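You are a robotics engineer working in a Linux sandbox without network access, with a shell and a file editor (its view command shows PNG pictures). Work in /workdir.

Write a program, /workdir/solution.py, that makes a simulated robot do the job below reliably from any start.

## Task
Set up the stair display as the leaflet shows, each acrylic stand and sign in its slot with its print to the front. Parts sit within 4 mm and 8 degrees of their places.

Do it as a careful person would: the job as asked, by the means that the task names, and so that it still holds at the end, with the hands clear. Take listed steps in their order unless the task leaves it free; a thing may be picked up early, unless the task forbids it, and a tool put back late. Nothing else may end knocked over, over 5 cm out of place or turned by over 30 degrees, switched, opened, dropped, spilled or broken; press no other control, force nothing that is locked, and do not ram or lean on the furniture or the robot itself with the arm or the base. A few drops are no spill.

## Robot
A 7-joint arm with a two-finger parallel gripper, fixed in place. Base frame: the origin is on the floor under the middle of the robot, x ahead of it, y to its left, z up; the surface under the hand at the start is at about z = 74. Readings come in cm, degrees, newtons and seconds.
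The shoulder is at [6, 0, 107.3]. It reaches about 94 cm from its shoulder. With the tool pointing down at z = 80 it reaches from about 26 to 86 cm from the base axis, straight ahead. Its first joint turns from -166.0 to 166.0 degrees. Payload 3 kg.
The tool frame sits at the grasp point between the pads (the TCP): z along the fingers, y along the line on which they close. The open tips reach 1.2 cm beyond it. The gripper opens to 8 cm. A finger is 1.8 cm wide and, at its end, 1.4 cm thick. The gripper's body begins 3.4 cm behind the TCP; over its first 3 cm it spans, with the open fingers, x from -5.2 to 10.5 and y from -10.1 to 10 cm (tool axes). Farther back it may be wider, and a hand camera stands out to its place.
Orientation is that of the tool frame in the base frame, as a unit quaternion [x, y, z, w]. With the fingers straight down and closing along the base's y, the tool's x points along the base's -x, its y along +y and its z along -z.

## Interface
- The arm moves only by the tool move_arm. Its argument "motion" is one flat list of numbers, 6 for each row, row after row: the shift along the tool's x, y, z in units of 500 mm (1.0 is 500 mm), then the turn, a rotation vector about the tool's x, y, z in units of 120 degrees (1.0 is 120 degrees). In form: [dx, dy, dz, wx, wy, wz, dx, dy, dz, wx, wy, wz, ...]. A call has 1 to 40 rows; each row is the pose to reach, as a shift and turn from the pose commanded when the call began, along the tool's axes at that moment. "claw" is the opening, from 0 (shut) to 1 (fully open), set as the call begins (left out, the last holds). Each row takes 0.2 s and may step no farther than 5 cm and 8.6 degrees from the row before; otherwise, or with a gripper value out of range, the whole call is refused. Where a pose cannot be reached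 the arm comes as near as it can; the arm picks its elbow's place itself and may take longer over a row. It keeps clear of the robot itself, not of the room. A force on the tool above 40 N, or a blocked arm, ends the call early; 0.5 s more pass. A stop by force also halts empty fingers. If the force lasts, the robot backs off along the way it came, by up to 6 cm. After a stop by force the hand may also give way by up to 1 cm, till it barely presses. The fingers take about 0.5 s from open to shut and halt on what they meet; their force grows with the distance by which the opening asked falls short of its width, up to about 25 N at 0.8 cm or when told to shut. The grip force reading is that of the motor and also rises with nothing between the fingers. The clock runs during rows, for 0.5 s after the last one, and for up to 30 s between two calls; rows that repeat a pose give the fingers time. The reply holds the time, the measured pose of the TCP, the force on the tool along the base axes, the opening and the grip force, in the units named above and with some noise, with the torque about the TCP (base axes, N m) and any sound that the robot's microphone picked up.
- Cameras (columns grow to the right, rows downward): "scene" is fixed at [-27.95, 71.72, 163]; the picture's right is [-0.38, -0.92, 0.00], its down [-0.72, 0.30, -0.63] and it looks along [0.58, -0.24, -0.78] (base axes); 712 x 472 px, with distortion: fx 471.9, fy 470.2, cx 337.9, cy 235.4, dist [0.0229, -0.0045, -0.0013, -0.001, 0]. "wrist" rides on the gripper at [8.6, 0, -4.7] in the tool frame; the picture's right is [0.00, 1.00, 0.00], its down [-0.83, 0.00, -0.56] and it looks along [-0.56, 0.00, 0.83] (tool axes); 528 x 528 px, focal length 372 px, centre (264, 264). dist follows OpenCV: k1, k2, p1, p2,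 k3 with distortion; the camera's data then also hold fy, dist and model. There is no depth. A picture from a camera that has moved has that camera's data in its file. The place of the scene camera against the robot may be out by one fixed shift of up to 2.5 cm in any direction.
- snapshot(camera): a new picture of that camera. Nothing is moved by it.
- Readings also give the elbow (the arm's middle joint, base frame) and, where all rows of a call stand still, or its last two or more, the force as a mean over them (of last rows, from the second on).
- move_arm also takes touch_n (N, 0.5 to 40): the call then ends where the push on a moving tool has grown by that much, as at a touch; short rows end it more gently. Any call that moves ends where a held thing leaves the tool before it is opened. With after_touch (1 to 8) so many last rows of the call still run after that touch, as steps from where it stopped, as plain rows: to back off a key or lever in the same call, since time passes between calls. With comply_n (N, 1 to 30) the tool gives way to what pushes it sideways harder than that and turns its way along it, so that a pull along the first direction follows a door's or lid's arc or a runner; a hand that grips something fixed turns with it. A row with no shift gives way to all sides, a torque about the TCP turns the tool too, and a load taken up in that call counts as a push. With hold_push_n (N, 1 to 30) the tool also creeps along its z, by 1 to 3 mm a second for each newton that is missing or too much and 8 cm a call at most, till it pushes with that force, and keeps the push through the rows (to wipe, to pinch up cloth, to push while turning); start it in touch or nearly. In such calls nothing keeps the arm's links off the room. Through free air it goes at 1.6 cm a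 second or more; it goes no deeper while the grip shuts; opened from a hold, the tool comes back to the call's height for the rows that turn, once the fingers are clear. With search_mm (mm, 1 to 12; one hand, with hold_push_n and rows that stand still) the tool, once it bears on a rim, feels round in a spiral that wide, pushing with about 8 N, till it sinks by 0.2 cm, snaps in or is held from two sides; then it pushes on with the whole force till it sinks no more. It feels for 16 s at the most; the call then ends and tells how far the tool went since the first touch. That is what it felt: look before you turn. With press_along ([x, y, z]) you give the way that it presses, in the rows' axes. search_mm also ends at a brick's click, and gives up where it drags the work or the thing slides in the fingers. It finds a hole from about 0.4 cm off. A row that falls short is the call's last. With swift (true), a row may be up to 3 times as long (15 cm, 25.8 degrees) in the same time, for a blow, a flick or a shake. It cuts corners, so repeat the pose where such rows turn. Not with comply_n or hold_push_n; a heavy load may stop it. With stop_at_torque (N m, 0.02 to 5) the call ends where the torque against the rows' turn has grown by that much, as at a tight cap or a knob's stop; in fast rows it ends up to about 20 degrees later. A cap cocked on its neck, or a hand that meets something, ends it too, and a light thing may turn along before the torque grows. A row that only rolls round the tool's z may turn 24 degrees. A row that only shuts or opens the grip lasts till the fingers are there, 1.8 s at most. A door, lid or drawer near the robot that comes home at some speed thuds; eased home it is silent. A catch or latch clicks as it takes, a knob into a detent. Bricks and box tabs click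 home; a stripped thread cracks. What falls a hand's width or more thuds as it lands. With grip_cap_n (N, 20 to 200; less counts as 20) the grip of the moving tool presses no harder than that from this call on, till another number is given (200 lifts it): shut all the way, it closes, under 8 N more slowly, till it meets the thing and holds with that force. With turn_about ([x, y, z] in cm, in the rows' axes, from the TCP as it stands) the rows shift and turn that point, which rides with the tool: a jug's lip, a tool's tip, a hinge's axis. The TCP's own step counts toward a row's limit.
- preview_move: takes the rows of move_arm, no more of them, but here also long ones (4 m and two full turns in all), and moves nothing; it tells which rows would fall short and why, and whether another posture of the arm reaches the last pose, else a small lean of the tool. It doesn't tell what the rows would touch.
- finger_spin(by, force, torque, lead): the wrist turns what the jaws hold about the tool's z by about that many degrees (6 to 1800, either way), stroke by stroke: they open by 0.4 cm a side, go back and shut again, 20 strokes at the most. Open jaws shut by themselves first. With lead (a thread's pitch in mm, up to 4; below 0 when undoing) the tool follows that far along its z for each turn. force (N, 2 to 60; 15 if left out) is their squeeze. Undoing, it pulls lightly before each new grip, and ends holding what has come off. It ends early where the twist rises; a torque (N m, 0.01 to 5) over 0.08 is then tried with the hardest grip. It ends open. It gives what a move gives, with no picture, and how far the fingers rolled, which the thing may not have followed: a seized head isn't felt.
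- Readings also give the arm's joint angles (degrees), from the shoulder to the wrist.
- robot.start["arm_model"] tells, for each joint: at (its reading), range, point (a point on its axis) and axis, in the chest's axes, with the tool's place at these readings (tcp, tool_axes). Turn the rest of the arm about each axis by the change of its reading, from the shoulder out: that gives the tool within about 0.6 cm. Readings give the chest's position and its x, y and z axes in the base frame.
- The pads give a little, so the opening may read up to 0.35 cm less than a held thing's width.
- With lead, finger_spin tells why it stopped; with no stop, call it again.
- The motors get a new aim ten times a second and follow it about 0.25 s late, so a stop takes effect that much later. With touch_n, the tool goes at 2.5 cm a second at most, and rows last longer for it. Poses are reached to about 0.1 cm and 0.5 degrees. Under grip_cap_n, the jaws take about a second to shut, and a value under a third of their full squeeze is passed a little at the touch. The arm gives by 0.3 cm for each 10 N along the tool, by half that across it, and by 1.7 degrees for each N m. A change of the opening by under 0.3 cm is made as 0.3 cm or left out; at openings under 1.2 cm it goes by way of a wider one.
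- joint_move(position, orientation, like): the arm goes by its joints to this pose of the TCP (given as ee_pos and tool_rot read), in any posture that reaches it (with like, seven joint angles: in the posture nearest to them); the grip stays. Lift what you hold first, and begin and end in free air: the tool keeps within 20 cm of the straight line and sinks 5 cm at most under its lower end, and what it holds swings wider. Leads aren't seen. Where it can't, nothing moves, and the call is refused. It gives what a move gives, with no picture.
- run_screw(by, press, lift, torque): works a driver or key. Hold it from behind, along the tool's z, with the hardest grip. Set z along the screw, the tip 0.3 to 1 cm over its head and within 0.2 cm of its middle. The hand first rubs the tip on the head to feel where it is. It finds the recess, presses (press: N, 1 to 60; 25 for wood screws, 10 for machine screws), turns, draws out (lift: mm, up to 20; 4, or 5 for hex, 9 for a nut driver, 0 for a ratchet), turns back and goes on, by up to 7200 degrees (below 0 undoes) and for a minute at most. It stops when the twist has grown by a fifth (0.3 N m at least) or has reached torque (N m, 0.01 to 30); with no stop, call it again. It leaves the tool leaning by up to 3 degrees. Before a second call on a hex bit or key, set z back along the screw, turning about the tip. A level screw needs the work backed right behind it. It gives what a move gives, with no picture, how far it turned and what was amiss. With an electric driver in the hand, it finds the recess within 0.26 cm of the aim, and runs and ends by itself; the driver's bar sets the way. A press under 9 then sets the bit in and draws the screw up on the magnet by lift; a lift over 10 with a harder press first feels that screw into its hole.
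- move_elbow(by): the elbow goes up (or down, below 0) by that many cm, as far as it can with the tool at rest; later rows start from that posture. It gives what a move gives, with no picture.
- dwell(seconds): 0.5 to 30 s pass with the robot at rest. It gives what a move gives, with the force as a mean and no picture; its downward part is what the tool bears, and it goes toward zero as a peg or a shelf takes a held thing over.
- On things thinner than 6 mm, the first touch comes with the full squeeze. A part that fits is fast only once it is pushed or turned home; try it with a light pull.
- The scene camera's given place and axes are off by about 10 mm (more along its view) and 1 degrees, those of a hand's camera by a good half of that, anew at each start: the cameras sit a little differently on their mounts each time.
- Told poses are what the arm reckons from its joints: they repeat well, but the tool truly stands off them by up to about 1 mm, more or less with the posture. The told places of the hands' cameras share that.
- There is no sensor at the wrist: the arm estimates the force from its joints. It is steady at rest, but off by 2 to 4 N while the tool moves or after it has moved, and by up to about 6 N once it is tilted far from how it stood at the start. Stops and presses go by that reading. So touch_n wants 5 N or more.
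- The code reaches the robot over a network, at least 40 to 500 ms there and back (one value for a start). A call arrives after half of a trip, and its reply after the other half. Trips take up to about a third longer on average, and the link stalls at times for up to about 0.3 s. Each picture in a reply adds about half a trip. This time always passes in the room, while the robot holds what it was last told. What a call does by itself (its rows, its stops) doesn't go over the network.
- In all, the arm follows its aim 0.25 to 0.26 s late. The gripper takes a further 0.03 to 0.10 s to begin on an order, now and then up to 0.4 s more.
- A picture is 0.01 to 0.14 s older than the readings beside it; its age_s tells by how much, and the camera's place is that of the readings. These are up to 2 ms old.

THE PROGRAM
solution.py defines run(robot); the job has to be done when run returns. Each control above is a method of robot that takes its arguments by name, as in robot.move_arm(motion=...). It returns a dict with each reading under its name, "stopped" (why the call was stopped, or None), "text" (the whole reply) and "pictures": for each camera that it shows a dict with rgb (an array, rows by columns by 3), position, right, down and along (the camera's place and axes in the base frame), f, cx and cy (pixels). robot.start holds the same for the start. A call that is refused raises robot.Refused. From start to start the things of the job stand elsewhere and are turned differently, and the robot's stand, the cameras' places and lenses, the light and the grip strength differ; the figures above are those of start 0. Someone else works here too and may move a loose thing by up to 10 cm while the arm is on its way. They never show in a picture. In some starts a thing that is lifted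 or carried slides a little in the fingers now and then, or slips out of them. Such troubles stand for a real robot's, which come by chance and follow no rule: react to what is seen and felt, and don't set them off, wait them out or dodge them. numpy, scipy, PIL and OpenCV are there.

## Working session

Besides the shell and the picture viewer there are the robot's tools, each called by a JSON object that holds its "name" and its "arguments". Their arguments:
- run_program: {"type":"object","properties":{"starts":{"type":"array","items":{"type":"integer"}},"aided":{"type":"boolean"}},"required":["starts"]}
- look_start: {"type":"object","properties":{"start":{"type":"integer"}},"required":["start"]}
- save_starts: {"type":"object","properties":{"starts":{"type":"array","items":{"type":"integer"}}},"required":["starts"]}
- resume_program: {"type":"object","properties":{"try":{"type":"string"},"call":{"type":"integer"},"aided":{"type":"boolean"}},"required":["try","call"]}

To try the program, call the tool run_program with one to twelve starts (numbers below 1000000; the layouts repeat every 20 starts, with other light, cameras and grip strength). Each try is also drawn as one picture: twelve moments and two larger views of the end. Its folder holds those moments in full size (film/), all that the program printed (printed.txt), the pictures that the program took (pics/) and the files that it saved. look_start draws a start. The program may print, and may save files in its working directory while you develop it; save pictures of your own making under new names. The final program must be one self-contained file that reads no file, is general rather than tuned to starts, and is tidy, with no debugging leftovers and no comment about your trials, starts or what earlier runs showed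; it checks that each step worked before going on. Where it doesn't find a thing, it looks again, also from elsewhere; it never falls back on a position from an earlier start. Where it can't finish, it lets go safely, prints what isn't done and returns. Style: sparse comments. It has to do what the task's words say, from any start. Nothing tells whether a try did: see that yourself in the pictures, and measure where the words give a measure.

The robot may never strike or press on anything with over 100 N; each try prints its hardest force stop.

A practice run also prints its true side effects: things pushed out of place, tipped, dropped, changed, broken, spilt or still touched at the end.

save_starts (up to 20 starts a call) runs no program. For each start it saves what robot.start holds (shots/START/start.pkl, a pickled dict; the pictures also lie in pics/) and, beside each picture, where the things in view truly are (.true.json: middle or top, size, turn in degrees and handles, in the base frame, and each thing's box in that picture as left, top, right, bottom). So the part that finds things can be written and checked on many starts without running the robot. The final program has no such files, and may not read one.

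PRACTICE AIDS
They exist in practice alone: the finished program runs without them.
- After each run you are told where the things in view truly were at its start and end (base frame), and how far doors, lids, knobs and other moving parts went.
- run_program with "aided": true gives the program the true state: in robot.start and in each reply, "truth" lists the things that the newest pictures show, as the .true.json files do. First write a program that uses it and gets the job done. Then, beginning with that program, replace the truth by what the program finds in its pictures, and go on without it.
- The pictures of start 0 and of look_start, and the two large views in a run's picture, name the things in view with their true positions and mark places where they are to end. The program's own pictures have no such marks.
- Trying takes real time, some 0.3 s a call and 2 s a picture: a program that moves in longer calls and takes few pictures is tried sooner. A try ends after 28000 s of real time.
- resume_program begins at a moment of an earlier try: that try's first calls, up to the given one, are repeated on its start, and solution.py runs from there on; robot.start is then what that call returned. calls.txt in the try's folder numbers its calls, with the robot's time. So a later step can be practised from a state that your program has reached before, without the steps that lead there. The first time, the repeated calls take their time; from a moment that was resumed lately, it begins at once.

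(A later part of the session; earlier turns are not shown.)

```bash
cd /workdir/dev/src; cat 30_arm.py 40_grasp.py
```

```text
# ---------------------------------------------------------------- arm

SHOULDER = np.array([6.0, 0.0, 107.3])
DOWN = turn(Y, 180)


def posture(tools):
    """Elbow-up posture for tool poses: shoulder-wrist distance, joints 6 and 7, wrist and elbow."""
    x, y, z = tools[:, :3, 0], tools[:, :3, 1], tools[:, :3, 2]
    flange = tools[:, :3, 3] - 20.7 * z - SHOULDER
    forearm = unit(flange * (1, 1, 0))
    side = np.cross(Z, forearm)
    for _ in range(4):
        out = unit(forearm - z * (forearm * z).sum(1, keepdims=True))
        out *= np.where((np.cross(out, z) * side).sum(1, keepdims=True) < -.8, -1, 1)
        wrist = flange - 8.8 * out
        span = np.linalg.norm(wrist, axis=1)
        level = unit(wrist * (1, 1, 0))
        rise = np.arcsin(wrist[:, 2] / span)
        bend = np.arccos(np.clip((span ** 2 + 39.28 ** 2 - 32.66 ** 2) / (2 * 39.28 * span), -1, 1))
        pitch = (rise - bend - .212)[:, None]
        forearm = level * np.cos(pitch) + Z * np.sin(pitch)
    q6 = np.degrees(np.arctan2((forearm * out).sum(1), (forearm * z).sum(1)))
    q7 = (np.degrees(np.arctan2((out * y).sum(1), -(out * x).sum(1))) + 225) % 360 - 225
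    return span, q6, q7, wrist + SHOULDER, forearm


def strain(tools):
    """How awkward tool poses are for the arm; inf where they are out of reach."""
    span, q6, q7 = posture(tools)[:3]
    spare = np.minimum(q7 + 209, 119 - q7)
    cost = (np.clip(span - 67, 0, None) / 4) ** 2 + (np.clip(25 - spare, 0, None) / 20) ** 2
    cost += (np.clip(30 - q6, 0, None) / 25) ** 2
    return np.where((span < 71.4) & (span > 27) & (spare > 4) & (q6 > 3) & (q6 < 165), cost, np.inf)


def to_polar(T, q7=None):
    """Bearing, radius, height, lean (two angles) and twist of a tool pose."""
    d = T[:3, 3] - SHOULDER
    bearing = np.arctan2(d[1], d[0])
    R = rot(-bearing * Z) @ T[:3, :3] @ DOWN[:3, :3]
    lean = unit(np.cross(Z, R[:, 2])) * np.arccos(np.clip(R[2, 2], -1, 1))
    R = rot(-lean) @ R
    near = -np.radians(posture(T[None])[2][0] if q7 is None else q7)
    twist = (np.arctan2(R[1, 0], R[0, 0]) - near + np.pi) % (2 * np.pi) - np.pi + near
    return np.array([bearing, np.hypot(d[0], d[1]), T[2, 3], lean[0], lean[1], twist])


def from_polar(c):
    R = rot(c[0] * Z)
    return pose(R @ (c[1], 0, 0) + (SHOULDER[0], SHOULDER[1], c[2]),
                R @ rot((c[3], c[4], 0)) @ rot(c[5] * Z) @ DOWN[:3, :3])


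def swing(A, B, q7=None):
    """Closely spaced poses from A to B, round the robot and within the range of its last joint."""
    a, b = to_polar(A, q7), to_polar(B)
    d = abs(b - a)
    n = int(max(d[0] * max(a[1], b[1]) + d[1], d[2], 20 * np.linalg.norm(d[3:]))) + 2
    return [from_polar(a + (b - a) * t) for t in np.linspace(0, 1, n)]


def paced(path, step, sink, angle=7.0):
    """Rows along a path, at most step (sink when going down) and angle apart, easing in and out."""
    cost = [0.0]
    for A, B in zip(path, path[1:]):
        d, w = apart(A, B)
        cost.append(cost[-1] + max(d / step, (A[2, 3] - B[2, 3]) / sink, w / angle, 1e-6))
    n = int(np.ceil(cost[-1] + 1))
    pace = np.ones(n)
    pace[[0, -1]] = .5
    at = np.interp(np.cumsum(pace) / pace.sum() * cost[-1], cost, range(len(path)))
    return [blend(path[i], path[i + 1], t - i) for t in at for i in [min(int(t), len(path) - 2)]]


class Arm:
    def __init__(self, robot):
        self.robot = robot
        self.read(robot.start)
        self.aim = self.tool.copy()

    def read(self, reply):
        self.tool = pose(reply["ee_pos"], Rotation.from_quat(reply["tool_rot"]).as_matrix())
        self.gap = reply["finger_gap"]
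        self.force = np.array(reply["contact_force"], float)
        self.joints = np.array(reply["joint angles"], float)
        self.stopped = reply.get("stopped")

    def rows(self, poses):
        rows, last = [], np.zeros(3)
        for D in inv(self.aim) @ np.array(poses):
            short = np.degrees(rotvec(D))
            last = min((short, short - 360 * unit(short)), key=lambda r: np.linalg.norm(r - last))
            rows += [*D[:3, 3] / 50, *last / 120]
        return [float(v) for v in rows]

    def run(self, poses, gap=None, **options):
        """Goes through the poses; True if the last one was reached."""
        if gap is not None:
            options["claw"] = float(np.clip(gap / 8, 0, 1))
        for i in range(0, len(poses), 40):
            chunk = poses[i:i + 40]
            self.read(self.robot.move_arm(motion=self.rows(chunk), **options))
            d, w = apart(chunk[-1], self.tool)
            if self.stopped or d > .8 or w > 3:
                self.aim = self.tool.copy()
                return False
            # The commanded pose is never told; the readings scatter round it.
            self.aim = blend(chunk[-1], self.tool, .3 if d < .2 and w < .8 else .9)
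        return True

    def grip(self, gap):
        self.run([self.aim] * 3, gap)
        return self.gap

    def can_follow(self, poses):
        picks = np.unique(np.linspace(0, len(poses) - 1, 30).round().astype(int))
        try:
            reply = self.robot.preview_move(motion=self.rows([poses[i] for i in picks]))
        except self.robot.Refused:
            return True
        return "fall short" not in reply["text"]


# ---------------------------------------------------------------- the hand and its grips

def finger_boxes(gap):
    g = gap / 2
    return [(-.9, .9, g, g + 1.45, -.7, 1.2), (-1, 1, g, g + 2, -1.6, -.7), (-1.05, 1.05, g, g + 2.6, -3.4, -1.6)]


def hand_boxes(gap):
    """The hand's half with y above zero: fingers, palm, motor, camera, its stalk and the wrist."""
    y = max(9.3, 6.1 + gap / 2)
    return np.array(finger_boxes(gap) + [
        (-1.8, 1.8, -y, y, -4.8, -3.35), (-2.3, 2.3, -y, y, -12, -4.8), (-4.2, 0, -1.8, 1.8, -9, -3.65),
        (-5.3, 0, -1.8, 1.8, -9, -4.35), (6.7, 10.6, -1.8, 1.8, -7.4, -3.35), (0, 9, -1.2, 1.2, -11, -5.5),
        (-5, 5, -5, 5, -30, -10)]).reshape(-1, 3, 2)


def hand_points(gap):
    points = np.vstack([np.stack(np.meshgrid(*[np.linspace(a, b, int((b - a) / 2.5) + 2) for a, b in box]), -1)
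                        .reshape(-1, 3) for box in hand_boxes(gap)])
    return np.vstack([points, points * (1, -1, 1)])


CAMERA = np.array([8.6, 0, -4.7])
FINGER = Shape([box_corners(b) for b in finger_boxes(0)], step=1.0)


def forearm_balls(tools):
    wrist, way = posture(tools)[3:]
    return np.stack([wrist - way * d for d in (0, 9, 18)], 1)


def clearance(tools, gaps, points, support=TABLE):
    """Room between hand poses and points, up to 1 cm. Fingertips may come down to the support's height."""
    room = np.ones(len(tools))
    for i, (T, gap, balls) in enumerate(zip(tools, gaps, forearm_balls(tools))):
        boxes = hand_boxes(gap)
        middle, half = boxes.mean(2), (boxes[..., 1] - boxes[..., 0]) / 2
        lowest = T[2, 3] + middle @ (T[2, 0], -abs(T[2, 1]), T[2, 2]) - half @ abs(T[2, :3])
        if lowest[0] < TABLE - .1:
            room[i] = 0
            continue
        room[i] = min(1, lowest[1:].min() - TABLE, balls[:, 2].min() - 7 - TABLE)
        near = points[points[:, 2] > min(lowest.min(), balls[:, 2].min() - 7) - 1]
        if len(near) and room[i] > 0:
            if balls[:, 2].min() - 8 < near[:, 2].max():
                room[i] = min(room[i], np.sqrt(((near[::4, None] - balls) ** 2).sum(2).min()) - 7)
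            p = (near - T[:3, 3]) @ T[:3, :3]
            p[:, 1] = abs(p[:, 1])
            keep = (p[:, 2] < 2.2) & (p[:, 1] < 11) & (p[:, 0] > -6.3) & (p[:, 0] < 11.6)
            d = np.linalg.norm(np.maximum(abs(p[keep, None] - middle) - half, 0), axis=2)
            d[(near[keep, 2] < support + .12) & (lowest[0] > support - .1), 0] = 1
            room[i] = min(room[i], d.min(initial=1))
    return room


Grip = namedtuple("Grip", "tool width cost flat rough", defaults=[False])


def pinch(tcp, way, across, width, cost, flat=False):
    return [Grip(pose(tcp, np.array([np.cross(y, way), y, way]).T), width, cost, flat) for y in (across, -across)]


def face_grips(shape, centre, angles, overlaps, cost=0.0):
    """Grips on the two faces, coming in over the outline toward a point of it."""
    grips = []
    for angle in angles:
        way = rot(np.radians(angle) * Z) @ -Y
        rim = shape.entry(centre - 30 * way, way[None])[0] - 30
        for overlap in overlaps if np.isfinite(rim) else ():
            grips += pinch(centre + way * (rim + overlap - 1.2), way, Z, shape.high[2] - shape.low[2],
                           cost + (max(2.2 - overlap, 0) / .8) ** 2 + (angle / 60) ** 2 * (abs(angle) < 60))
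    return grips


def edge_grips(site, width, tilts, depths, cost):
    """Grips across an upright part's width, with the site that far behind the fingertips."""
    ways = [rot(np.radians(tilt) * X) @ -Y for tilt in tilts]
    return [g for way in ways for depth in depths
            for g in pinch(site + way * (depth - 1.2), way, X, width, cost + (max(1.3 - depth, 0) / .7) ** 2)]


def flat_grips(shape, site, across, width, tilts, cost, sides=(1, -1), lift=.07):
    """Grips across a part that lies on a face, with the fingertips just off what it lies on."""
    pad = np.mgrid[-.88:.89:.11, -.6:1.21:.1].reshape(2, -1).T
    half, along = (shape.high[2] - shape.low[2]) / 2, np.cross(across, Z)
    grips = []
    for side, tilt in itertools.product(sides, tilts):
        way = rot(np.radians(tilt) * across) @ (-side * Z)
        points = pad @ np.array([np.cross(across, way), way])
        height = side * points[:, 2] - (side * points[:, 2]).min() + lift
        touching = points[height < 2 * half].mean(0)
        rise = lift - half - (side * points[:, 2]).min()
        grips += pinch(site - along * (touching @ along) + side * rise * Z, way, across, width, cost, True)
    return grips


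def rough_grips(shape, centres, spans):
    """Grips from all round, good enough to get a part out of an awkward place. A span is a site, an axis and a width."""
    grips = [g for c in centres for g in face_grips(shape, np.array(c, float), range(-180, 180, 15), (1.0, 1.6, 2.2))]
    for site, across, width in spans:
        grips += flat_grips(shape, np.array(site, float), across, width, range(-55, 56, 10), .5)
        for angle, depth in itertools.product(range(0, 360, 12), (.7, 1.3)):
            way = rot(np.radians(angle) * across) @ Z
            grips += pinch(site + way * (depth - 1.2), way, across, width, 1.6 - depth)
    return [g._replace(rough=True, cost=g.cost + np.linalg.norm(g.tool[:3, 3] - shape.middle) / 3) for g in grips]


def diagonals(shape):
    """Spans across a small flat shape, slantwise, whose two ends the pads can hold."""
    spans = []
    for angle in (20, 40, 60, 120, 140, 160):
        axis = rot(np.radians(angle) * Z) @ X
        ends = shape.corners[np.argsort(shape.corners @ axis)[[0, -1]]] * (1, 1, 0)
        if np.linalg.norm(np.cross(ends[1] - ends[0], axis)) < 1.2:
            spans.append((ends.mean(0), axis, (ends[1] - ends[0]) @ axis))
    return spans


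def both(*angles):
    return sorted({a * s for a in angles for s in (1, -1)})


def stand_grips(shape):
    right, left = (shape.corners[shape.corners[:, 0] * s > (shape.corners[:, 0] * s).max() - .03] for s in (1, -1))
    shorter = min((right, left), key=lambda side: np.ptp(side[:, 1]))
    site = np.array([shape.middle[0], shorter[:, 1].mean(), 0])
    width = shape.high[0] - shape.low[0]
    depths = (.6, .95, 1.3)
    if np.ptp(shorter[:, 1]) > 2:
        site[1], depths = shorter[:, 1].max(), (1.1, 1.4, 1.8, 2.3)
    grips = face_grips(shape, 3.6 * Y, both(0, 15, 30, 45, 75), (1.0, 1.25, 1.5, 1.8, 2.2, 2.7))
    grips += edge_grips(site, width, both(0, 8, 15, 24, 35, 45), depths, 1.0)
    site[1] = min(site[1], 4.35)
    grips += flat_grips(shape, site, X, width, both(0, 15, 25, 35, 40, 45, 50), 1.5)
    spans = [(site, X, width), (shape.middle * Y, Y, shape.high[1]), (.05 * Y, X, 2), *diagonals(shape)]
    return grips + rough_grips(shape, [3.3 * Y], spans)


LYING = both(0, 15, 25, 35, 42, 48)
GRIPS = {shape: stand_grips(shape) for shape in STANDS.values()}
# Held by its faces, a panel pivots in the fingers at a light touch.
GRIPS[PANEL] = (edge_grips(np.array([5.2, 10.2, 0]), 5.2, both(0, 10, 20, 27, 34, 41, 48), (1.6, 2.0, 2.4), 0)
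                + face_grips(PANEL, np.array([5.2, 8, 0]), both(0, 15, 30, 45), (2.4, 3.2, 3.9), 2.0)
                + face_grips(PANEL, np.array([0, 4, 0]), (0, 15, 30, 45), (1.8, 2.6), 1.5)
                + flat_grips(PANEL, np.array([5.2, 8.7, 0]), X, 5.2, LYING, 1.5)
                + flat_grips(PANEL, np.array([0, 3.8, 0]), Y, 7.6, both(0, 20), 2.5)
                + flat_grips(PANEL, np.array([-5.2, 2.0, 0]), Y, 4.0, both(0, 20), 3.0)
                + rough_grips(PANEL, [(5.2, 8, 0), (5.2, 2.5, 0), (0, 3, 0), (-5.2, 1.5, 0)],
                              [((5.2, 8.7, 0), X, 5.2), ((-.2, 3.8, 0), Y, 7.6), ((-5.4, 2, 0), Y, 4)]))
# With the camera close to it, a shelf would hide everything else.
GRIPS[SHELF] = [g._replace(cost=g.cost + (max(7 - abs(apply(g.tool, CAMERA)[2] + .5), 0) / 1.8) ** 2)
                for x in (0, -3.2, 3.2, -7, 7)
                for g in flat_grips(SHELF, np.array([x, 0, -.5]), Y, 4.4, both(0, 12, 18, 25, 38), (x / 4) ** 2, lift=.14)]
GRIPS[SHELF] += [g for s in (1, -1) for tilt in both(0, 25) for way in [rot(np.radians(tilt) * Z) @ (s * Y)]
                 for g in pinch(np.array([3.2, -1.4 * s, -.5]), way, Z, 1.0, 2.0)]
GRIPS[SHELF] += rough_grips(SHELF, [(-9, 0, -.5), (9, 0, -.5)], [((x, 0, -.5), Y, 4.4) for x in (-11, -7, -3, 3, 7, 11)])
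GRIPS[PLATE] = (face_grips(PLATE, 2 * Y, both(0, 7, 15, 180), (.9, 1.05, 1.2, 1.4, 1.7, 2.2))
                + [g for x in (-1, 1) for g in face_grips(PLATE, np.array([3.2 * x, 2.2, 0]),
                                                          [-x * a for a in (0, 35, 45, 55, 90)], (1.2, 1.7, 2.4), 1)]
                + [g for x in (-3.8, 0, 3.8) for g in flat_grips(PLATE, np.array([x, 2, 0]), Y, 4.0, LYING, 1.5)]
                + rough_grips(PLATE, [(x, 2, 0) for x in (-3, 0, 3)], [((x, 2, 0), Y, 4) for x in (-4.2, 0, 4.2)]))
```

```bash
cd /workdir/dev/src; cat 50_world.py 60_hand.py
```

```text
# ---------------------------------------------------------------- what stands where, and what to do next

class Seat(namedtuple("Seat", "slot proper host local depth")):
    """A place for a part: in a slot of that depth, or lying on the table."""

    @property
    def T(self):
        return self.local if self.host is None else self.host.T @ self.local


Step = namedtuple("Step", "cost part take grip seat release run_up", defaults=[0])
REGRIP_COST = 5.0
FLAT = [turn(Z, a) @ turn(Y, flip) for a in range(0, 360, 45) for flip in (0, 180)]
POSTURES = np.array([turn(Z, a) @ turn(Y, b) @ turn(X, c) @ DOWN
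                     for a in range(0, 360, 45) for b in both(0, 15, 30, 45) for c in both(0, 20, 30, 40, 50)])


def effort(tools):
    """The cost of working with the tool in these poses."""
    tilt = np.degrees(np.arccos(np.clip(-tools[:, 2, 2], -1, 1)))
    return np.where(tilt > 62, np.inf, strain(tools) + (tilt / 45) ** 2 + 3 * np.clip(-tools[:, 2, 0] - .1, 0, 1) ** 2)


class World:
    def __init__(self):
        self.base = Body("base", BASE, ("wood",))
        self.tray = Body("tray", TRAY, ("wood",))
        self.rack = Body("rack", RACK, ("wood",))
        self.leaflet = Body("leaflet", LEAFLET, ("white",))
        self.panels = [Body("side panel", PANEL, ("pink",)) for _ in range(2)]
        self.shelves = [Body("shelf", SHELF, ("teal", "glaring teal")) for _ in range(3)]
        self.stands = [Body(name, shape, ("white", name)) for name, shape in STANDS.items()]
        self.plate = Body("name plate", PLATE, ("navy",))
        self.parts = [*self.panels, *self.shelves, *self.stands, self.plate]
        self.bodies = [self.base, self.tray, self.rack, self.leaflet, *self.parts]
        self.bare = np.zeros((0, 2))
        for shelf in self.shelves:
            shelf.least_fit = .72

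    def known(self, *without):
        return [b for b in self.bodies if b.T is not None and b not in without]

    def group(self, body):
        """A body and all that rides on it."""
        return [body] + [r for b in self.known() if b.host is body for r in self.group(b)]

    def move(self, body, move):
        for b in self.group(body):
            b.T = move @ b.T

    def holder(self, slot):
        return next((p for p in self.parts if p.seat and p.seat.slot == slot), None)

    def points(self, *without):
        return np.vstack([np.zeros((0, 3))] + [apply(b.T, b.shape.points) for b in self.known(*without)])

    def seats(self, part):
        """The slots that are free for a part, in every way that it goes in."""
        def ways(slot, host, T, depth, final=False):
            return [Seat(slot, final and not a, host, T @ turn(Z, a) @ UPRIGHT, depth) for a in (0, 180)]

        seats = []
        if part.shape is PANEL:
            for s in (-1, 1):
                seats += ways(("groove", s), self.base, shift(10.8 * s, 1.2, -1.4) @ turn(Z, 90), 1.4, True)
                seats += ways(("rack", s), self.rack, shift(0, 3 * s, -1.2), 1.2)
        elif part.shape is SHELF:
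            seats = [Seat(("step", k), True, self.base, shift(0, 1 + y, h - .4) @ turn(Z, a), 1.0)
                     for k, (y, h) in enumerate(STEPS) for a in (0, 180)]
        elif part.shape is PLATE:
            seats = ways("front", self.base, shift(0, -8.5, -1.4), 1.4, True)
            seats += ways("tray", self.tray, shift(0, 11.75, -1), 1.0)
            seats += [s._replace(proper=False, local=s.local @ shift(0, 5, 0) @ turn(Z, a) @ shift(0, -2, 0))
                      for s in seats for a in (90, -90)]
        else:
            for k, (x, y) in enumerate(TRAY_SLOTS):
                seats += ways(("tray", k), self.tray, shift(x, y, -1), 1.0)
            for k, j in itertools.product(range(3), range(3)):
                shelf = self.holder(("step", k))
                if shelf:
                    way = round(shelf.T[:3, 0] @ self.base.T[:3, 0])
                    T = turn(Z, 90 - 90 * way) @ shift(6.4 * (j - 1), 0, -1)
                    seats += ways(("shelf", k, j), shelf, T, 1.0, ROWS[k][j] == part.name)
        return [s for s in seats if s.host.T is not None and self.holder(s.slot) in (None, part)]

    def spots(self, part):
        """The three freest spots of the table within easy reach."""
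        room = cKDTree(self.points(part)[::5, :2]).query(self.bare)[0]
        radius = np.linalg.norm(self.bare - SHOULDER[:2], axis=1)
        value = np.minimum(room, 16) - .15 * abs(radius - 56) - .05 * np.linalg.norm(self.bare - part.middle[:2], axis=1)
        value[room < min(part.shape.radius + 2, 11)] = -np.inf
        spots = []
        while len(spots) < 3 and np.isfinite(value).any():
            spots.append(self.bare[value.argmax()])
            value[np.linalg.norm(self.bare - spots[-1], axis=1) < 14] = -np.inf
        return spots

    def table_seats(self, part, turns=FLAT):
        """Ways to rest a part, turned in any of these ways, on the freest spots."""
        points = self.points(part)[::5] * (1, 1, 0) + TABLE * Z
        seats = []
        for spot, R in itertools.product(self.spots(part), turns):
            corners = apply(R, part.shape.corners - part.shape.middle)
            T = shift(*spot, TABLE - corners[:, 2].min()) @ R @ shift(*-part.shape.middle)
            if part.shape.distance(apply(inv(T), points[np.linalg.norm(points[:, :2] - spot, axis=1) < 16])).min(initial=9) > 1.5:
                seats.append(Seat(None, False, None, T, 0.0))
        return seats

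    def spare_seats(self, part):
        """Places where a part may wait."""
        return [s for s in self.seats(part) if s.host in (self.tray, self.rack)] + self.table_seats(part)

    def resting(self, part, grip):
        """Where to lay a part down that is held by any grip, as flat as the hand allows; None if nowhere."""
        seats = self.table_seats(part, POSTURES @ pose(R=grip.tool[:3, :3].T))
        if not seats:
            return None
        poses = np.array([s.T for s in seats])
        tools, points = poses @ grip.tool, self.points(part)
        cost = effort(tools) + (np.degrees(np.arccos(np.minimum(abs(poses[:, 2, 2]), 1))) / 25) ** 2
        cost += np.linalg.norm(poses[:, :2, 3] - part.middle[:2], axis=1) / 60
        free = (i for i in np.argsort(cost)[:np.isfinite(cost).sum()]
                if clearance(tools[i:i + 1], [grip.width + 1.2], points)[0] > .3)
        return next((seats[i] for i in free), None)

    def costs(self, part, T, points, wanted):
        """For each of a part's grips, the cost of having the hand on it at pose T."""
        grips = GRIPS[part.shape]
        tools = T @ np.array([g.tool for g in grips])
        cost = np.where(wanted, effort(tools), np.inf)
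        check = np.flatnonzero(np.isfinite(cost))
        if len(check):
            points = points[np.linalg.norm(points[:, :2] - apply(T, part.shape.middle)[:2], axis=1) < 42]
            room = clearance(tools[check], [max(1.3, grips[i].width + .55) for i in check], points,
                             apply(T, part.shape.corners)[:, 2].min())
            cost[check] += np.where(room > .1, (np.clip(.6 - room, 0, 1) / .28) ** 2, np.inf)
        return cost

    def releases(self, part, seat):
        """Poses, relative to the seat, in which a part may be let go to drop the rest of the way."""
        if part.shape is PANEL and seat.host:
            # Its low end goes in first: caught on the rim, it would swing round in the fingers.
            return [(0.0, shift(.03, .18, 0) @ turn(Z, 1.3))]
        found = [(0.0, np.eye(4))]
        if seat.proper and part.shape not in (PANEL, SHELF):
            found.append((.8, shift(0, seat.depth - .6, 0)))
            leans = ((3, .6), (3, .7), (4, .6), (4, .7), (5, .6), (5, .7)) if part.shape is PLATE else ((4, .55),)
            found += [(1.5 + (lean / 5) ** 2 + 4 * (.7 - inside), shift(0, seat.depth, 0) @ turn(X, lean) @ shift(0, -inside, 0))
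                      for lean, inside in leans]
        return found

    def takes(self, part, points):
        """For each grip, the cost of taking a part with it and the part's pose as it does: far off, it may be leant."""
        grips = GRIPS[part.shape]
        own = np.array([g.cost for g in grips]) + part.doubts
        leans = (0, 4, -4, 7, -7, 10, -10) if part.seat and part.shape is not SHELF and part.shape is not PANEL else (0,)
        poses = np.array([shift(0, 2, 0) @ turn(X, lean) @ shift(0, -2, 0) for lean in leans])
        costs, wanted = [], np.array([not g.rough for g in grips])
        for lean, take in zip(leans, poses):
            costs.append(own + (lean / 4) ** 2 + self.costs(part, part.T @ take, points, wanted))
            if not lean:
                wanted &= np.array([g.width < 1 for g in grips]) & (posture(part.T @ [g.tool for g in grips])[0] > 70)
        return np.min(costs, axis=0), poses[np.argmin(costs, axis=0)]

    def steps(self, part, seats):
        """Ways to take a part straight to one of the seats."""
        points = self.points(part)
        start, takes = self.takes(part, points)
        steps = []
        for seat in seats:
            for extra, release in self.releases(part, seat):
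                cost = start + extra + self.costs(part, seat.T @ release, points, np.isfinite(start))
                steps += [Step(cost[i], part, takes[i], i, seat, release) for i in np.flatnonzero(np.isfinite(cost))]
        return steps

    def detours(self, part, goals):
        """First steps of the ways to a goal on which the part is put down and gripped anew, the best first."""
        grips, points = GRIPS[part.shape], self.points(part)
        own = np.array([g.cost for g in grips]) + REGRIP_COST
        exact = np.array([not g.rough for g in grips])
        start, takes = self.takes(part, points)
        if not np.isfinite(start).any():
            return []
        seats = [s for s in self.seats(part) if not s.proper and part.shape is not SHELF] + self.table_seats(part)
        seats = [s for s in seats if max(apart(s.T, part.T)) > 1]
        if not seats:
            return []
        table = np.array([self.costs(part, s.T, points, exact) for s in seats])
        finish = np.min([extra + self.costs(part, s.T @ release, points, exact)
                         for s in goals for extra, release in self.releases(part, s)], axis=0)
        for _ in range(4):
            left = (table + own + finish).min(1)
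            finish = np.minimum(finish, (table + left[:, None]).min(0))
        cost = start + REGRIP_COST + table + left[:, None]
        order = [np.unravel_index(i, cost.shape) for i in np.argsort(cost, axis=None)[:200]]
        return [Step(cost[k, i], part, takes[i], i, seats[k], self.releases(part, seats[k])[0][1])
                for k, i in order if np.isfinite(cost[k, i])]

    def loose_grips(self, part):
        """Any grips at all with which a fallen part can be lifted out, with their costs, the best first."""
        grips = GRIPS[part.shape]
        cost = [g.cost for g in grips] + self.costs(part, part.T, self.points(part), True) + part.doubts
        return ((cost[i], i) for i in np.argsort(cost)[:min(120, np.isfinite(cost).sum())]
                if self.run_up(part, grips[i].tool, grips[i].width) is not None)

    def rescues(self, part, goals):
        """Ways to take a fallen part as it comes and lay it on the bare table."""
        steps = [Step(cost, part, np.eye(4), i, self.resting(part, GRIPS[part.shape][i]), np.eye(4))
                 for cost, i in (() if part.seat else itertools.islice(self.loose_grips(part), 8))]
        return [s for s in steps if s.seat]

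    def options(self, parts, goals, ways):
        """Steps for any of the parts that the hand has room for, those of the first ways first."""
        for way in ways:
            steps = sorted((s for p in parts for s in way(p, goals(p))), key=lambda s: s.cost)
            steps = (s if s.part.seat else s._replace(run_up=self.run_up(s.part, *GRIPS[s.part.shape][s.grip][:2]))
                     for s in steps[:80])
            yield from itertools.islice((s for s in steps if s.run_up is not None), 12)

    def blockers(self, part):
        """The fewest seated parts, the last to go in first, that keep the hand from a fallen part."""
        def free_without(parts):
            poses = [p.T for p in parts]
            for p in parts:
                p.T = None
            free = next(self.loose_grips(part), None) is not None
            for p, T in zip(parts, poses):
                p.T = T
            return free

        out = sorted((p for p in self.parts if p.seat and p.seat.proper and p.shape is not PANEL),
                     key=lambda p: (p.shape is not SHELF, p.middle[2]))
        if not free_without(out):
            return []
        for p in list(out):
            under = any(q is p.host or q.shape is p.shape is SHELF and q.middle[2] < p.middle[2] for q in out)
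            if not under and free_without([q for q in out if q is not p]):
                out.remove(p)
        return out[::-1]

    def around(self, part):
        """Points on the things near a part, but for those that it has pushed aside."""
        found = [apply(b.T, b.shape.points) for b in self.known(part)]
        found = np.vstack([p for p in found if part.shape.distance(apply(inv(part.T), p)).min() > -.15])
        return found[np.linalg.norm(found[:, :2] - part.middle[:2], axis=1) < part.shape.radius + 11]

    def run_up(self, part, hold, width, carries=True):
        """How far back along its fingers the hand is free to rise from a loose part; None if it never is."""
        points, around, T = self.points(*[part][carries:]), self.around(part), part.T @ hold
        points = points[np.linalg.norm(points[:, :2] - T[:2, 3], axis=1) < 35]
        for back in (0, 2, 4, 6, 9):
            path = np.array([shift(0, 0, .3) @ T @ shift(0, 0, -d) for d in range(back)]
                            + [shift(0, 0, h) @ T @ shift(0, 0, -back) for h in (.3, 1, 2, 3, 4.5, 6, 8, 10, 12, 15)])
            if not np.isfinite(strain(path[:back + 1])).all() or clearance(path, [width + .7] * len(path), points).min() < .05:
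                continue
            if not carries or all(part.shape.distance(apply(hold @ inv(P), around)).min(initial=0) > -.2 for P in path):
                return back
        return None

    def drags(self, part):
        """Ways to draw a part to a more open place under the shut fingertips: a tool pose, its run-up and a shift."""
        points, middle, floor = self.points(part), part.middle, part.corners[:, 2].min()
        walls, around = (p[p[:, 2] > floor + .3] for p in (points, self.around(part)))
        moves = np.array([rot(np.radians(a) * Z) @ (d, 0, 0) for a in range(0, 360, 15) for d in (3, 6, 9)] + [0 * X])
        ends = (middle + moves)[:, :2]
        radius = np.linalg.norm(ends - SHOULDER[:2], axis=1)
        value = np.minimum(cKDTree(walls[:, :2]).query(ends)[0], 9) - 2 * np.maximum(abs(radius - 56) - 18, 0)
        good = (value > value[-1] + 1) & (cKDTree(self.bare).query(ends)[0] < 3)
        for k in np.flatnonzero(good):
            room = [part.shape.distance(apply(inv(part.T), around - t * moves[k])).min(initial=1) for t in np.linspace(0, 1, 7)]
            good[k] = min(room) > min(room[0], .5) - .15
        sites = part.shape.skin[part.shape.skin[:, 1, 2] * part.T[2, 2] > .5, 0]
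        inner = sites * (1, 1, 0) + part.shape.middle * Z
        sites = apply(part.T, sites[np.all([part.shape.distance(inner + .7 * d) < .01 for d in (X, Y, -X, -Y)], axis=0)])
        tips = [turn(Z, a) @ turn(Y, t) @ DOWN @ shift(-.9 * np.sign(t), 0, -1.2) for a in range(0, 360, 30)
                for t in both(0, 15, 30, 45, 58)]
        tools = np.array([pose(site) @ tip for site in sites for tip in tips]).reshape(-1, 4, 4)
        cost = effort(tools) + np.repeat(np.linalg.norm(sites - middle, axis=1) / part.shape.radius, len(tips))
        for i in np.argsort(cost)[:min(1500, np.isfinite(cost).sum() * good.any())]:
            T = tools[i]
            back = self.run_up(part, inv(part.T) @ T, -.7, False) if clearance(T[None], [0], points, floor)[0] > .2 else None
            # Pulled, a part trails the fingers; pushed, it swings round.
            worth = value - .1 * np.linalg.norm(moves, axis=1) + .3 * unit(moves) @ (sites[i // len(tips)] - middle)
            for k in sorted(np.flatnonzero(good & (back is not None)), key=lambda k: -worth[k]):
                path = np.array([pose(t * moves[k]) @ T for t in (.25, .5, .75, 1)])
                if np.isfinite(strain(path)).all() and clearance(path, [0] * 4, points, floor).min() > .2:
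                    yield T, back, moves[k]
                    break


# ---------------------------------------------------------------- moving about and looking

class Trouble(Exception):
    """A step did not work; what is known of the things has been brought up to date."""


class Dropped(Trouble):
    pass


class Stuck(Trouble):
    """Trying again at once would not help."""


class Relief:
    """Heights of the known things, widened by a margin."""

    def __init__(self, points):
        self.height = np.full((300, 300), TABLE)
        np.maximum.at(self.height, self.cells(points), points[:, 2])
        self.height = maximum_filter(self.height, 5)

    @staticmethod
    def cells(points):
        return tuple(np.moveaxis(np.clip(points[..., :2] + 150, 0, 299).astype(int), -1, 0))

    def lift(self, tools, points):
        """How far each pose has to rise for the hand, with these points on it, to pass over everything."""
        tools = np.array(tools)
        ring = np.array([(0, 0, -7), (5, 0, -4), (-5, 0, -4), (0, 5, -4), (0, -5, -4)])
        points = np.concatenate([points @ tools[:, :3, :3].transpose(0, 2, 1) + tools[:, None, :3, 3],
                                 (forearm_balls(tools)[:, :, None] + ring).reshape(len(tools), -1, 3)], 1)
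        return np.maximum((self.height[self.cells(points)] + 1.8 - points[..., 2]).max(1), 0)


class Hand:
    """The arm with its camera, moving among the known things."""

    def __init__(self, robot, world):
        self.robot, self.world, self.arm = robot, world, Arm(robot)
        self.camera = inv(self.arm.tool) @ View(robot.start["pictures"]["wrist"]).told
        self.mount, self.balance = np.eye(4), np.ones(3)
        self.held, self.hold, self.grip = None, None, None

    def snap(self):
        view = View(self.robot.snapshot(camera="wrist")["pictures"]["wrist"], self.mount, self.balance)
        view.tool = view.told @ inv(self.camera)
        view.hand = [Body("finger", FINGER, ("black",), view.tool @ turn(Z, a) @ shift(0, self.arm.gap / 2, 0))
                     for a in (0, 180)]
        if self.held:
            self.held.T = view.tool @ inv(self.hold)
        return view

    def bulk(self, gap):
        points = hand_points(gap)
        return np.vstack([points, apply(inv(self.hold), self.held.shape.points[::7])]) if self.held else points

    def relief(self):
        return Relief(self.world.points(self.held))

    def above(self, T, gap):
        return shift(0, 0, self.relief().lift([T], self.bulk(gap))[0]) @ T

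    def route(self, A, B, gap, q7=None):
        """Straight up, over whatever is in the way, and straight down."""
        path = swing(A, B, q7)
        z = np.array([T[2, 3] for T in path])
        high = z + self.relief().lift(path, self.bulk(gap))
        high = (high - .4 * abs(np.arange(len(z)) - np.arange(len(z))[:, None])).max(1)
        high = np.minimum(np.maximum.accumulate(high), np.maximum.accumulate(high[::-1])[::-1])
        return [shift(0, 0, h - T[2, 3]) @ T for T, h in zip(path, high)]

    def run(self, poses, gap=None, **options):
        reached = self.arm.run(poses, gap, **options)
        if self.held:
            self.held.T = self.arm.tool @ inv(self.hold)
            if self.arm.gap < self.grip.width - .3 - .1 * self.grip.width or "left the tool" in (self.arm.stopped or ""):
                raise Dropped(f"the {self.held.name} slipped out of the fingers")
        return reached

    def line(self, T, step=2.0, **options):
        return self.run(paced([self.arm.aim, T], step, step), **options)

    def travel(self, T, gap=None):
        start = self.arm.aim
        path = self.route(start, T, max(self.arm.gap, gap or 0), self.arm.joints[6])
        legs = [([start, path[0]], 2.5), (path, 3.2 if self.held else 4.5), ([path[-1], T], 1.4)]
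        rows = [row for leg, step in legs if max(apart(leg[0], leg[-1])) > .05 for row in paced(leg, step, 1.6)]
        if not self.run(rows + [T], gap):
            blocked = self.arm.stopped
            self.line(shift(0, 0, 3) @ self.arm.aim)
            raise Trouble(f"the arm did not get there ({blocked})")

    def look(self, target, distance, elevation, bearing=None, unlike=()):
        """A view of a point, from near the bearing if one is given, and from none like those in unlike."""
        bearings, tips = np.meshgrid(np.arange(0, 360, 15) + (bearing or 0), (0, -10, -20, -30, 10))
        bearings, tips = bearings.ravel(), tips.ravel()
        cameras = [pose(target) @ turn(Z, b - 90) @ turn(X, -90 - elevation - tip) @ turn(Z, 180) @ shift(0, 0, -distance)
                   for b, tip in zip(bearings, tips)]
        tools = np.array(cameras) @ inv(self.camera @ self.mount)
        lift = self.relief().lift(tools, self.bulk(8))
        tools[:, 2, 3] += lift
        cost = strain(tools) + (lift / 3) ** 2 + (tips / 8) ** 2 + [apart(T, self.arm.aim)[1] / 200 for T in tools]
        if bearing is not None:
            cost += (wrap(bearings - bearing) / 12) ** 2
        for view in unlike:
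            cost += (np.clip(85 - abs(wrap(bearings - view.bearing)), 0, None) / 25) ** 2
        for i in np.argsort(cost)[:min(4, np.isfinite(cost).sum())]:
            try:
                self.travel(tools[i], None if self.held else 8)
            except Dropped:
                raise
            except Trouble:
                continue
            view = self.snap()
            view.bearing = bearings[i]
            return view
        raise Trouble("no place to look from")
```

```bash
cd /workdir/dev/src; cat 70_find.py
```

```text
# ---------------------------------------------------------------- finding things

STILL = (.07, .07, .03, .05, .05, .2)
NUDGED = (.4, .4, .04, .05, .05, 1.2)
SHIFTED = (1.5, 1.5, .04, .05, .05, 4)


def polar(bearing, radius):
    return np.array([SHOULDER[0], SHOULDER[1], TABLE]) + rot(np.radians(bearing) * Z) @ (radius, 0, 0)


def bearing_of(point):
    return np.degrees(np.arctan2(point[1] - SHOULDER[1], point[0] - SHOULDER[0]))


def upright_frame(body):
    """A frame at a body's middle with z up and x along the body."""
    return level(pose(body.middle, body.T[:3, :3]), body.middle[2])


class Finder:
    def __init__(self, hand, world):
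        self.hand, self.world = hand, world

    def refit(self, body, views, *sigmas, least=.45):
        """Fits a body with all that rides on it, and takes the result if it is good. False if it is not there."""
        group = self.world.group(body)
        found = least_move(group, views, self.world.known(*group), upright_frame(body), sigmas or (STILL, NUDGED))
        hidden = found.count < 15
        if found.quality >= least and not hidden:
            self.world.move(body, found.move)
        return found.quality >= least or hidden

    def detect(self, body, guesses, views, sigma=(.8, .8, .25, .3, .3, 2.5), least=.42):
        """Puts a body, with what rides on it, at the guess that fits the pictures best."""
        was = body.T
        riders = [(b, inv(was) @ b.T) for b in self.world.group(body)] if was is not None else [(body, np.eye(4))]
        others = self.world.known(*[b for b, _ in riders])
        best, most = None, least - .12
        for T in guesses:
            centre = apply(T, body.shape.middle)[None]
            near = sorted(views, key=lambda v: np.linalg.norm(v.project(centre) - (264, 220)))[:2]
            found = fit([b.at(T @ local) for b, local in riders], near[:1 + (body.shape is LEAFLET)], others,
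                        upright_frame(body.at(T)), sigma)
            if found.quality > most and found.first > least and found.count > 40:
                best, most = found.move @ T, found.quality
        if best is not None:
            for b, local in riders:
                b.T = best @ local
        return best is not None

    def guesses(self, body, views, centre, reach):
        low, high = centre[:2] - reach, centre[:2] + reach
        if body.shape is LEAFLET:
            chart = Chart(views, TABLE + 1, low, high)
            white, other = chart.of("white"), chart.without("white")
            found = chart.match([(white, (41, 2, 0, 1.3)), (other, (41, 1.5, 0, -1)), (chart.of("table"), (44, 3, 0, -2)),
                                 (other, (49, 2, 0, 1), (44, 2, 0, 1))], 4, 5, 360)
            return [T @ turn(X, 60) for T in found]
        chart = Chart(views, TABLE + np.ptp(body.shape.corners[:, 2]), low, high)
        free = chart.free_of([b for b in self.world.known(body) if b.host is None])
        if body.shape is SHELF:
            return chart.blocks(SHELF, free * chart.of(*body.paints), chart.without(*body.paints), 3)
        inside = free * np.minimum(chart.of("wood") + .8 * chart.without("wood", "table"), 1)
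        found = chart.blocks(body.shape, inside, chart.of("table", "pink") + .3 * chart.without("wood", "table", "pink"), 4)
        return [T @ turn(Z, a) for T in found for a in (0, 180)]

    def table_bearing(self):
        scene = View(self.hand.robot.start["pictures"]["scene"])
        points = np.array([polar(b, r) for b in range(-130, 131, 3) for r in range(45, 90, 3)])
        pixels = scene.project(points)
        colours = scene.colours(pixels[None])[0] * gain_for(table_colours([scene]), "table")
        weight = (likeness(colours, ("table", "teal")) > .5) * scene.within(pixels)
        return bearing_of(weight @ points / weight.sum()) if weight.any() else 0.0

    def survey(self):
        hand, world = self.hand, self.world
        middle = self.table_bearing()
        hand.line(shift(0, 0, max(0, 112 - hand.arm.aim[2, 3])) @ hand.arm.aim, 4)
        views, missing = [], [world.base, world.leaflet, world.tray, *world.shelves, world.rack]
        for bearings, radius in (((-39, -13, 13, 39), 69), ((64, -64), 64), ((-52, -26, 0, 26, 52), 78), ((90, -90), 60)):
            views += [hand.look(polar(middle + b, radius), 54, 68, middle + b) for b in bearings]
            missing = self.spot(missing, views)
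            if not missing:
                break
        else:
            raise Trouble("could not find the " + ", ".join(b.name for b in missing))
        near = []
        for distance, elevation in ((34, 62), (26, 78), (30, 60), (24, 70)):
            near.append(hand.look(world.base.T[:3, 3], distance, elevation, unlike=near))
        for doubt in (1, .25):
            hand.mount, world.base.T = calibrate(world.base, views + near, hand.mount, doubt)
        for body in (world.leaflet, world.tray, world.rack, *world.shelves):
            self.refit(body, views + near, (.6, .6, .3, .3, .3, 1.5), least=.3)
            if body is not world.leaflet:
                world.move(body, level(body.T, TABLE + np.ptp(body.shape.corners[:, 2])) @ inv(body.T))
        chart = Chart(views, TABLE, (-95, -95), (100, 95))
        ground = np.maximum(cv2.blur(chart.of("table"), (5, 5)), maximum_filter(1 - chart.free_of(world.known()), 9))
        inner = cv2.erode(ground, cv2.getStructuringElement(cv2.MORPH_ELLIPSE, (29, 29)))
        world.bare = chart.low + 2 * np.argwhere(inner[::4, ::4] > .4)
        self.identify()
        self.orient_panels()

    def spot(self, missing, views):
        """Looks for things in the survey's pictures; gives back those not found."""
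        world = self.world

        def detect(body):
            return self.detect(body, self.guesses(body, views, polar(0, 0), 104), views)

        if world.base in missing:
            self.balance(views, table_colours(views), "table")
            if not self.detect(world.base, self.guesses(world.base, views, polar(0, 0), 104), views, (1, 1, .6, 1, 1, 2.5)):
                return missing
            top = np.mgrid[-8:8:.5, -6:6:.5, :1].reshape(3, -1).T
            self.balance(views, np.vstack([face_colours(world.base, v, [], top) for v in views]), "wood")
            for doubt in (1, .4):
                self.hand.mount, world.base.T = calibrate(world.base, views, self.hand.mount, doubt)
        left = []
        for body in missing:
            if body is world.tray:
                body.T = np.eye(4)
                world.plate.sit(next(s for s in world.seats(world.plate) if s.slot == "tray"))
                for k, part in enumerate(world.stands):
                    part.sit(next(s for s in world.seats(part) if s.slot == ("tray", k)))
            if body is world.rack:
                body.T = np.eye(4)
                for side, part in zip((-1, 1), world.panels):
                    part.sit(next(s for s in world.seats(part) if s.slot == ("rack", side)))
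            if body is not world.base and not detect(body):
                for b in world.group(body):
                    b.T = None
                left.append(body)
        return left

    def balance(self, views, colours, paint):
        gain = gain_for(colours, paint)
        self.hand.balance = self.hand.balance * gain
        for v in views:
            v.rgb = v.rgb * gain

    def identify(self):
        """Tells the stands in the tray apart by their prints."""
        world = self.world
        seats = [p.seat for p in world.stands]
        points = np.mgrid[-.9:1:.2, 2.4:4.3:.2, .25:.26].reshape(3, -1).T
        score = np.zeros((9, 9))
        for distance, elevation, side in ((30, 52, 0), (28, 48, 25), (28, 48, -25)):
            view = self.hand.look(apply(world.tray.T, np.array([0, -3, 2])), distance, elevation,
                                  heading(world.tray.T) + 90 + side)
            self.refit(world.tray, [view], NUDGED, least=.3)
            for k, there in enumerate(world.stands):
                colours = face_colours(there, view, [], points)
                score[:, k] += [likeness(colours, p.paints[1:]).sum() / len(points) for p in world.stands]
            parts, places = linear_sum_assignment(-score)
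            if score[parts, places].min() > .2:
                break
        for part, k in zip(world.stands, places):
            part.sit(seats[k])

    def orient_panels(self):
        world = self.world
        views = [self.hand.look(apply(world.rack.T, 3 * Z), 32, 62, bearing_of(world.rack.middle))]
        for part in world.panels:
            ways = [s for s in world.seats(part) if s.slot == part.seat.slot]
            part.sit(max(ways, key=lambda s: fit([part.at(s.T)], views, world.known(part), s.T, np.full(6, .3)).quality))
        self.refit(world.rack, views, NUDGED, least=.3)

    def locate(self, body, view):
        """Brings the pose of a body, and of what it stands in, up to date. True if it has hardly moved."""
        root, was = body.root, body.T
        seen = self.refit(root, [view], least=root.least_fit) or self.refit(root, [view], SHIFTED, least=.72)
        if not seen:
            self.relocate(root)
        steady = apart(was, body.T)[0] < .4 and apart(was, body.T)[1] < 2
        if steady and not seen:
            root.least_fit *= .8
        return steady and seen

    def relocate(self, body):
        """Finds a body again that is no longer where it was."""
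        views = []
        for distance in (42, 46, 36):
            views.append(self.hand.look(body.middle, distance, 75, unlike=views))
            if body in self.world.parts and body.shape is not SHELF:
                break
            guesses = [body.T] + self.guesses(body, views, body.middle, 40)
            if distance == 36:
                guesses += [shift(x, y, 0) @ body.T for x in range(-10, 11, 4) for y in range(-10, 11, 4)]
            if self.detect(body, guesses, views, (1.2, 1.2, .1, .1, .1, 4), .55):
                return
        if body not in self.world.parts:
            raise Trouble(f"the {body.name} is not where it was")
        self.search(body, body.middle, views)

    def search(self, part, centre, views=()):
        """Finds a part that has fallen, however it lies."""
        hand, world = self.hand, self.world
        part.T = part.seat = part.host = None
        part.doubts, part.last = 0.0, centre if part.last is None else part.last
        views, target = list(views), np.array([centre[0], centre[1], TABLE + 3])
        reach = 14 + part.shape.radius / 2
        for attempt in range(3):
            size = 24 + part.shape.radius
            for distance, elevation in ((size + 8 * attempt, 72), (size + 8 * attempt, 55), (size, 55 - 8 * attempt)):
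                views.append(hand.look(target, distance, elevation, unlike=views[-2:]))
            for body in world.known(world.leaflet):
                if body.host is None:
                    self.refit(body, views[-3:])
            T, quality = self.pose_from(part, views[-5:], target, reach + 9 * attempt)
            if T is None:
                continue
            target = apply(T, part.shape.middle)
            close = []
            for elevation in (70, 50):
                close.append(hand.look(target, 15 + part.shape.radius, elevation, unlike=close))
            views += close
            T, quality = self.pose_from(part, views[-5:], target, 4, [T])
            if T is not None and quality > .42:
                part.T, part.last = T, None
                self.settle(part)
                return
        raise Stuck(f"the {part.name} is not to be seen")

    def pose_from(self, part, views, centre, reach, guesses=()):
        others = self.world.known(part)
        evidence = [Evidence(v, part.paints, others) for v in views]
        places = seeds(evidence, centre, reach, self.world.bare)
        levels = np.array([TABLE] + [b.corners[:, 2].max() for b in others if b.shape in (BASE, TRAY, SHELF)])
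        found = [T for place in places for T in silhouette_search(part.shape, evidence, place, levels)]
        found += [s.T for s in self.world.seats(part) if any(np.linalg.norm(part.at(s.T).middle - p) < 3 for p in places)]
        best, most = None, .25
        middle = part.shape.middle
        for T in [*guesses, *found]:
            for flip in (0, 180):
                guess = part.at(T @ shift(*middle) @ turn(Y, flip) @ shift(*-middle))
                result = fit([guess], views, others, upright_frame(guess), np.r_[.3, .3, .3, np.ones(3) * 20 / part.shape.radius])
                guess.T = result.move @ guess.T
                quality = result.quality * min(1, result.count / 60)
                if part.shape not in (PANEL, SHELF):
                    front, back = (printed_share(guess, views, others, side) for side in (1, -1))
                    quality -= .2 * (front is not None and front < .1) + .2 * (back is not None and back > .1)
                if quality > most:
                    best, most = guess.T, quality
        return best, most

    def settle(self, part):
        """Takes a part as seated, or as lying flat, where it is that near to it."""
        world = self.world
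        if part.shape is SHELF and part.T[2, 2] < 0:
            part.T = part.T @ shift(0, 0, -1) @ turn(X, 180)
        for seat in world.seats(part):
            if np.linalg.norm(part.corners - part.at(seat.T).corners, axis=1).max() < .4:
                part.sit(seat)
                return
        if abs(part.T[2, 2]) > np.cos(np.radians(15 / part.shape.radius)):
            centre = part.middle
            for host in [None] + [b for b in world.known(part) if b.shape in (BASE, TRAY, RACK, SHELF)]:
                z = (host.corners[:, 2].max() if host else TABLE) + np.ptp(part.shape.corners[:, 2]) / 2
                if abs(z - centre[2]) < .3 and (not host or host.shape.distance(apply(inv(host.T), centre[None] - .7 * Z)) < .1):
                    flat = level(part.T, z) @ turn(X, 180 * (part.T[2, 2] < 0))
                    part.T = pose((centre[0], centre[1], z), flat[:3, :3]) @ shift(*-part.shape.middle)
```

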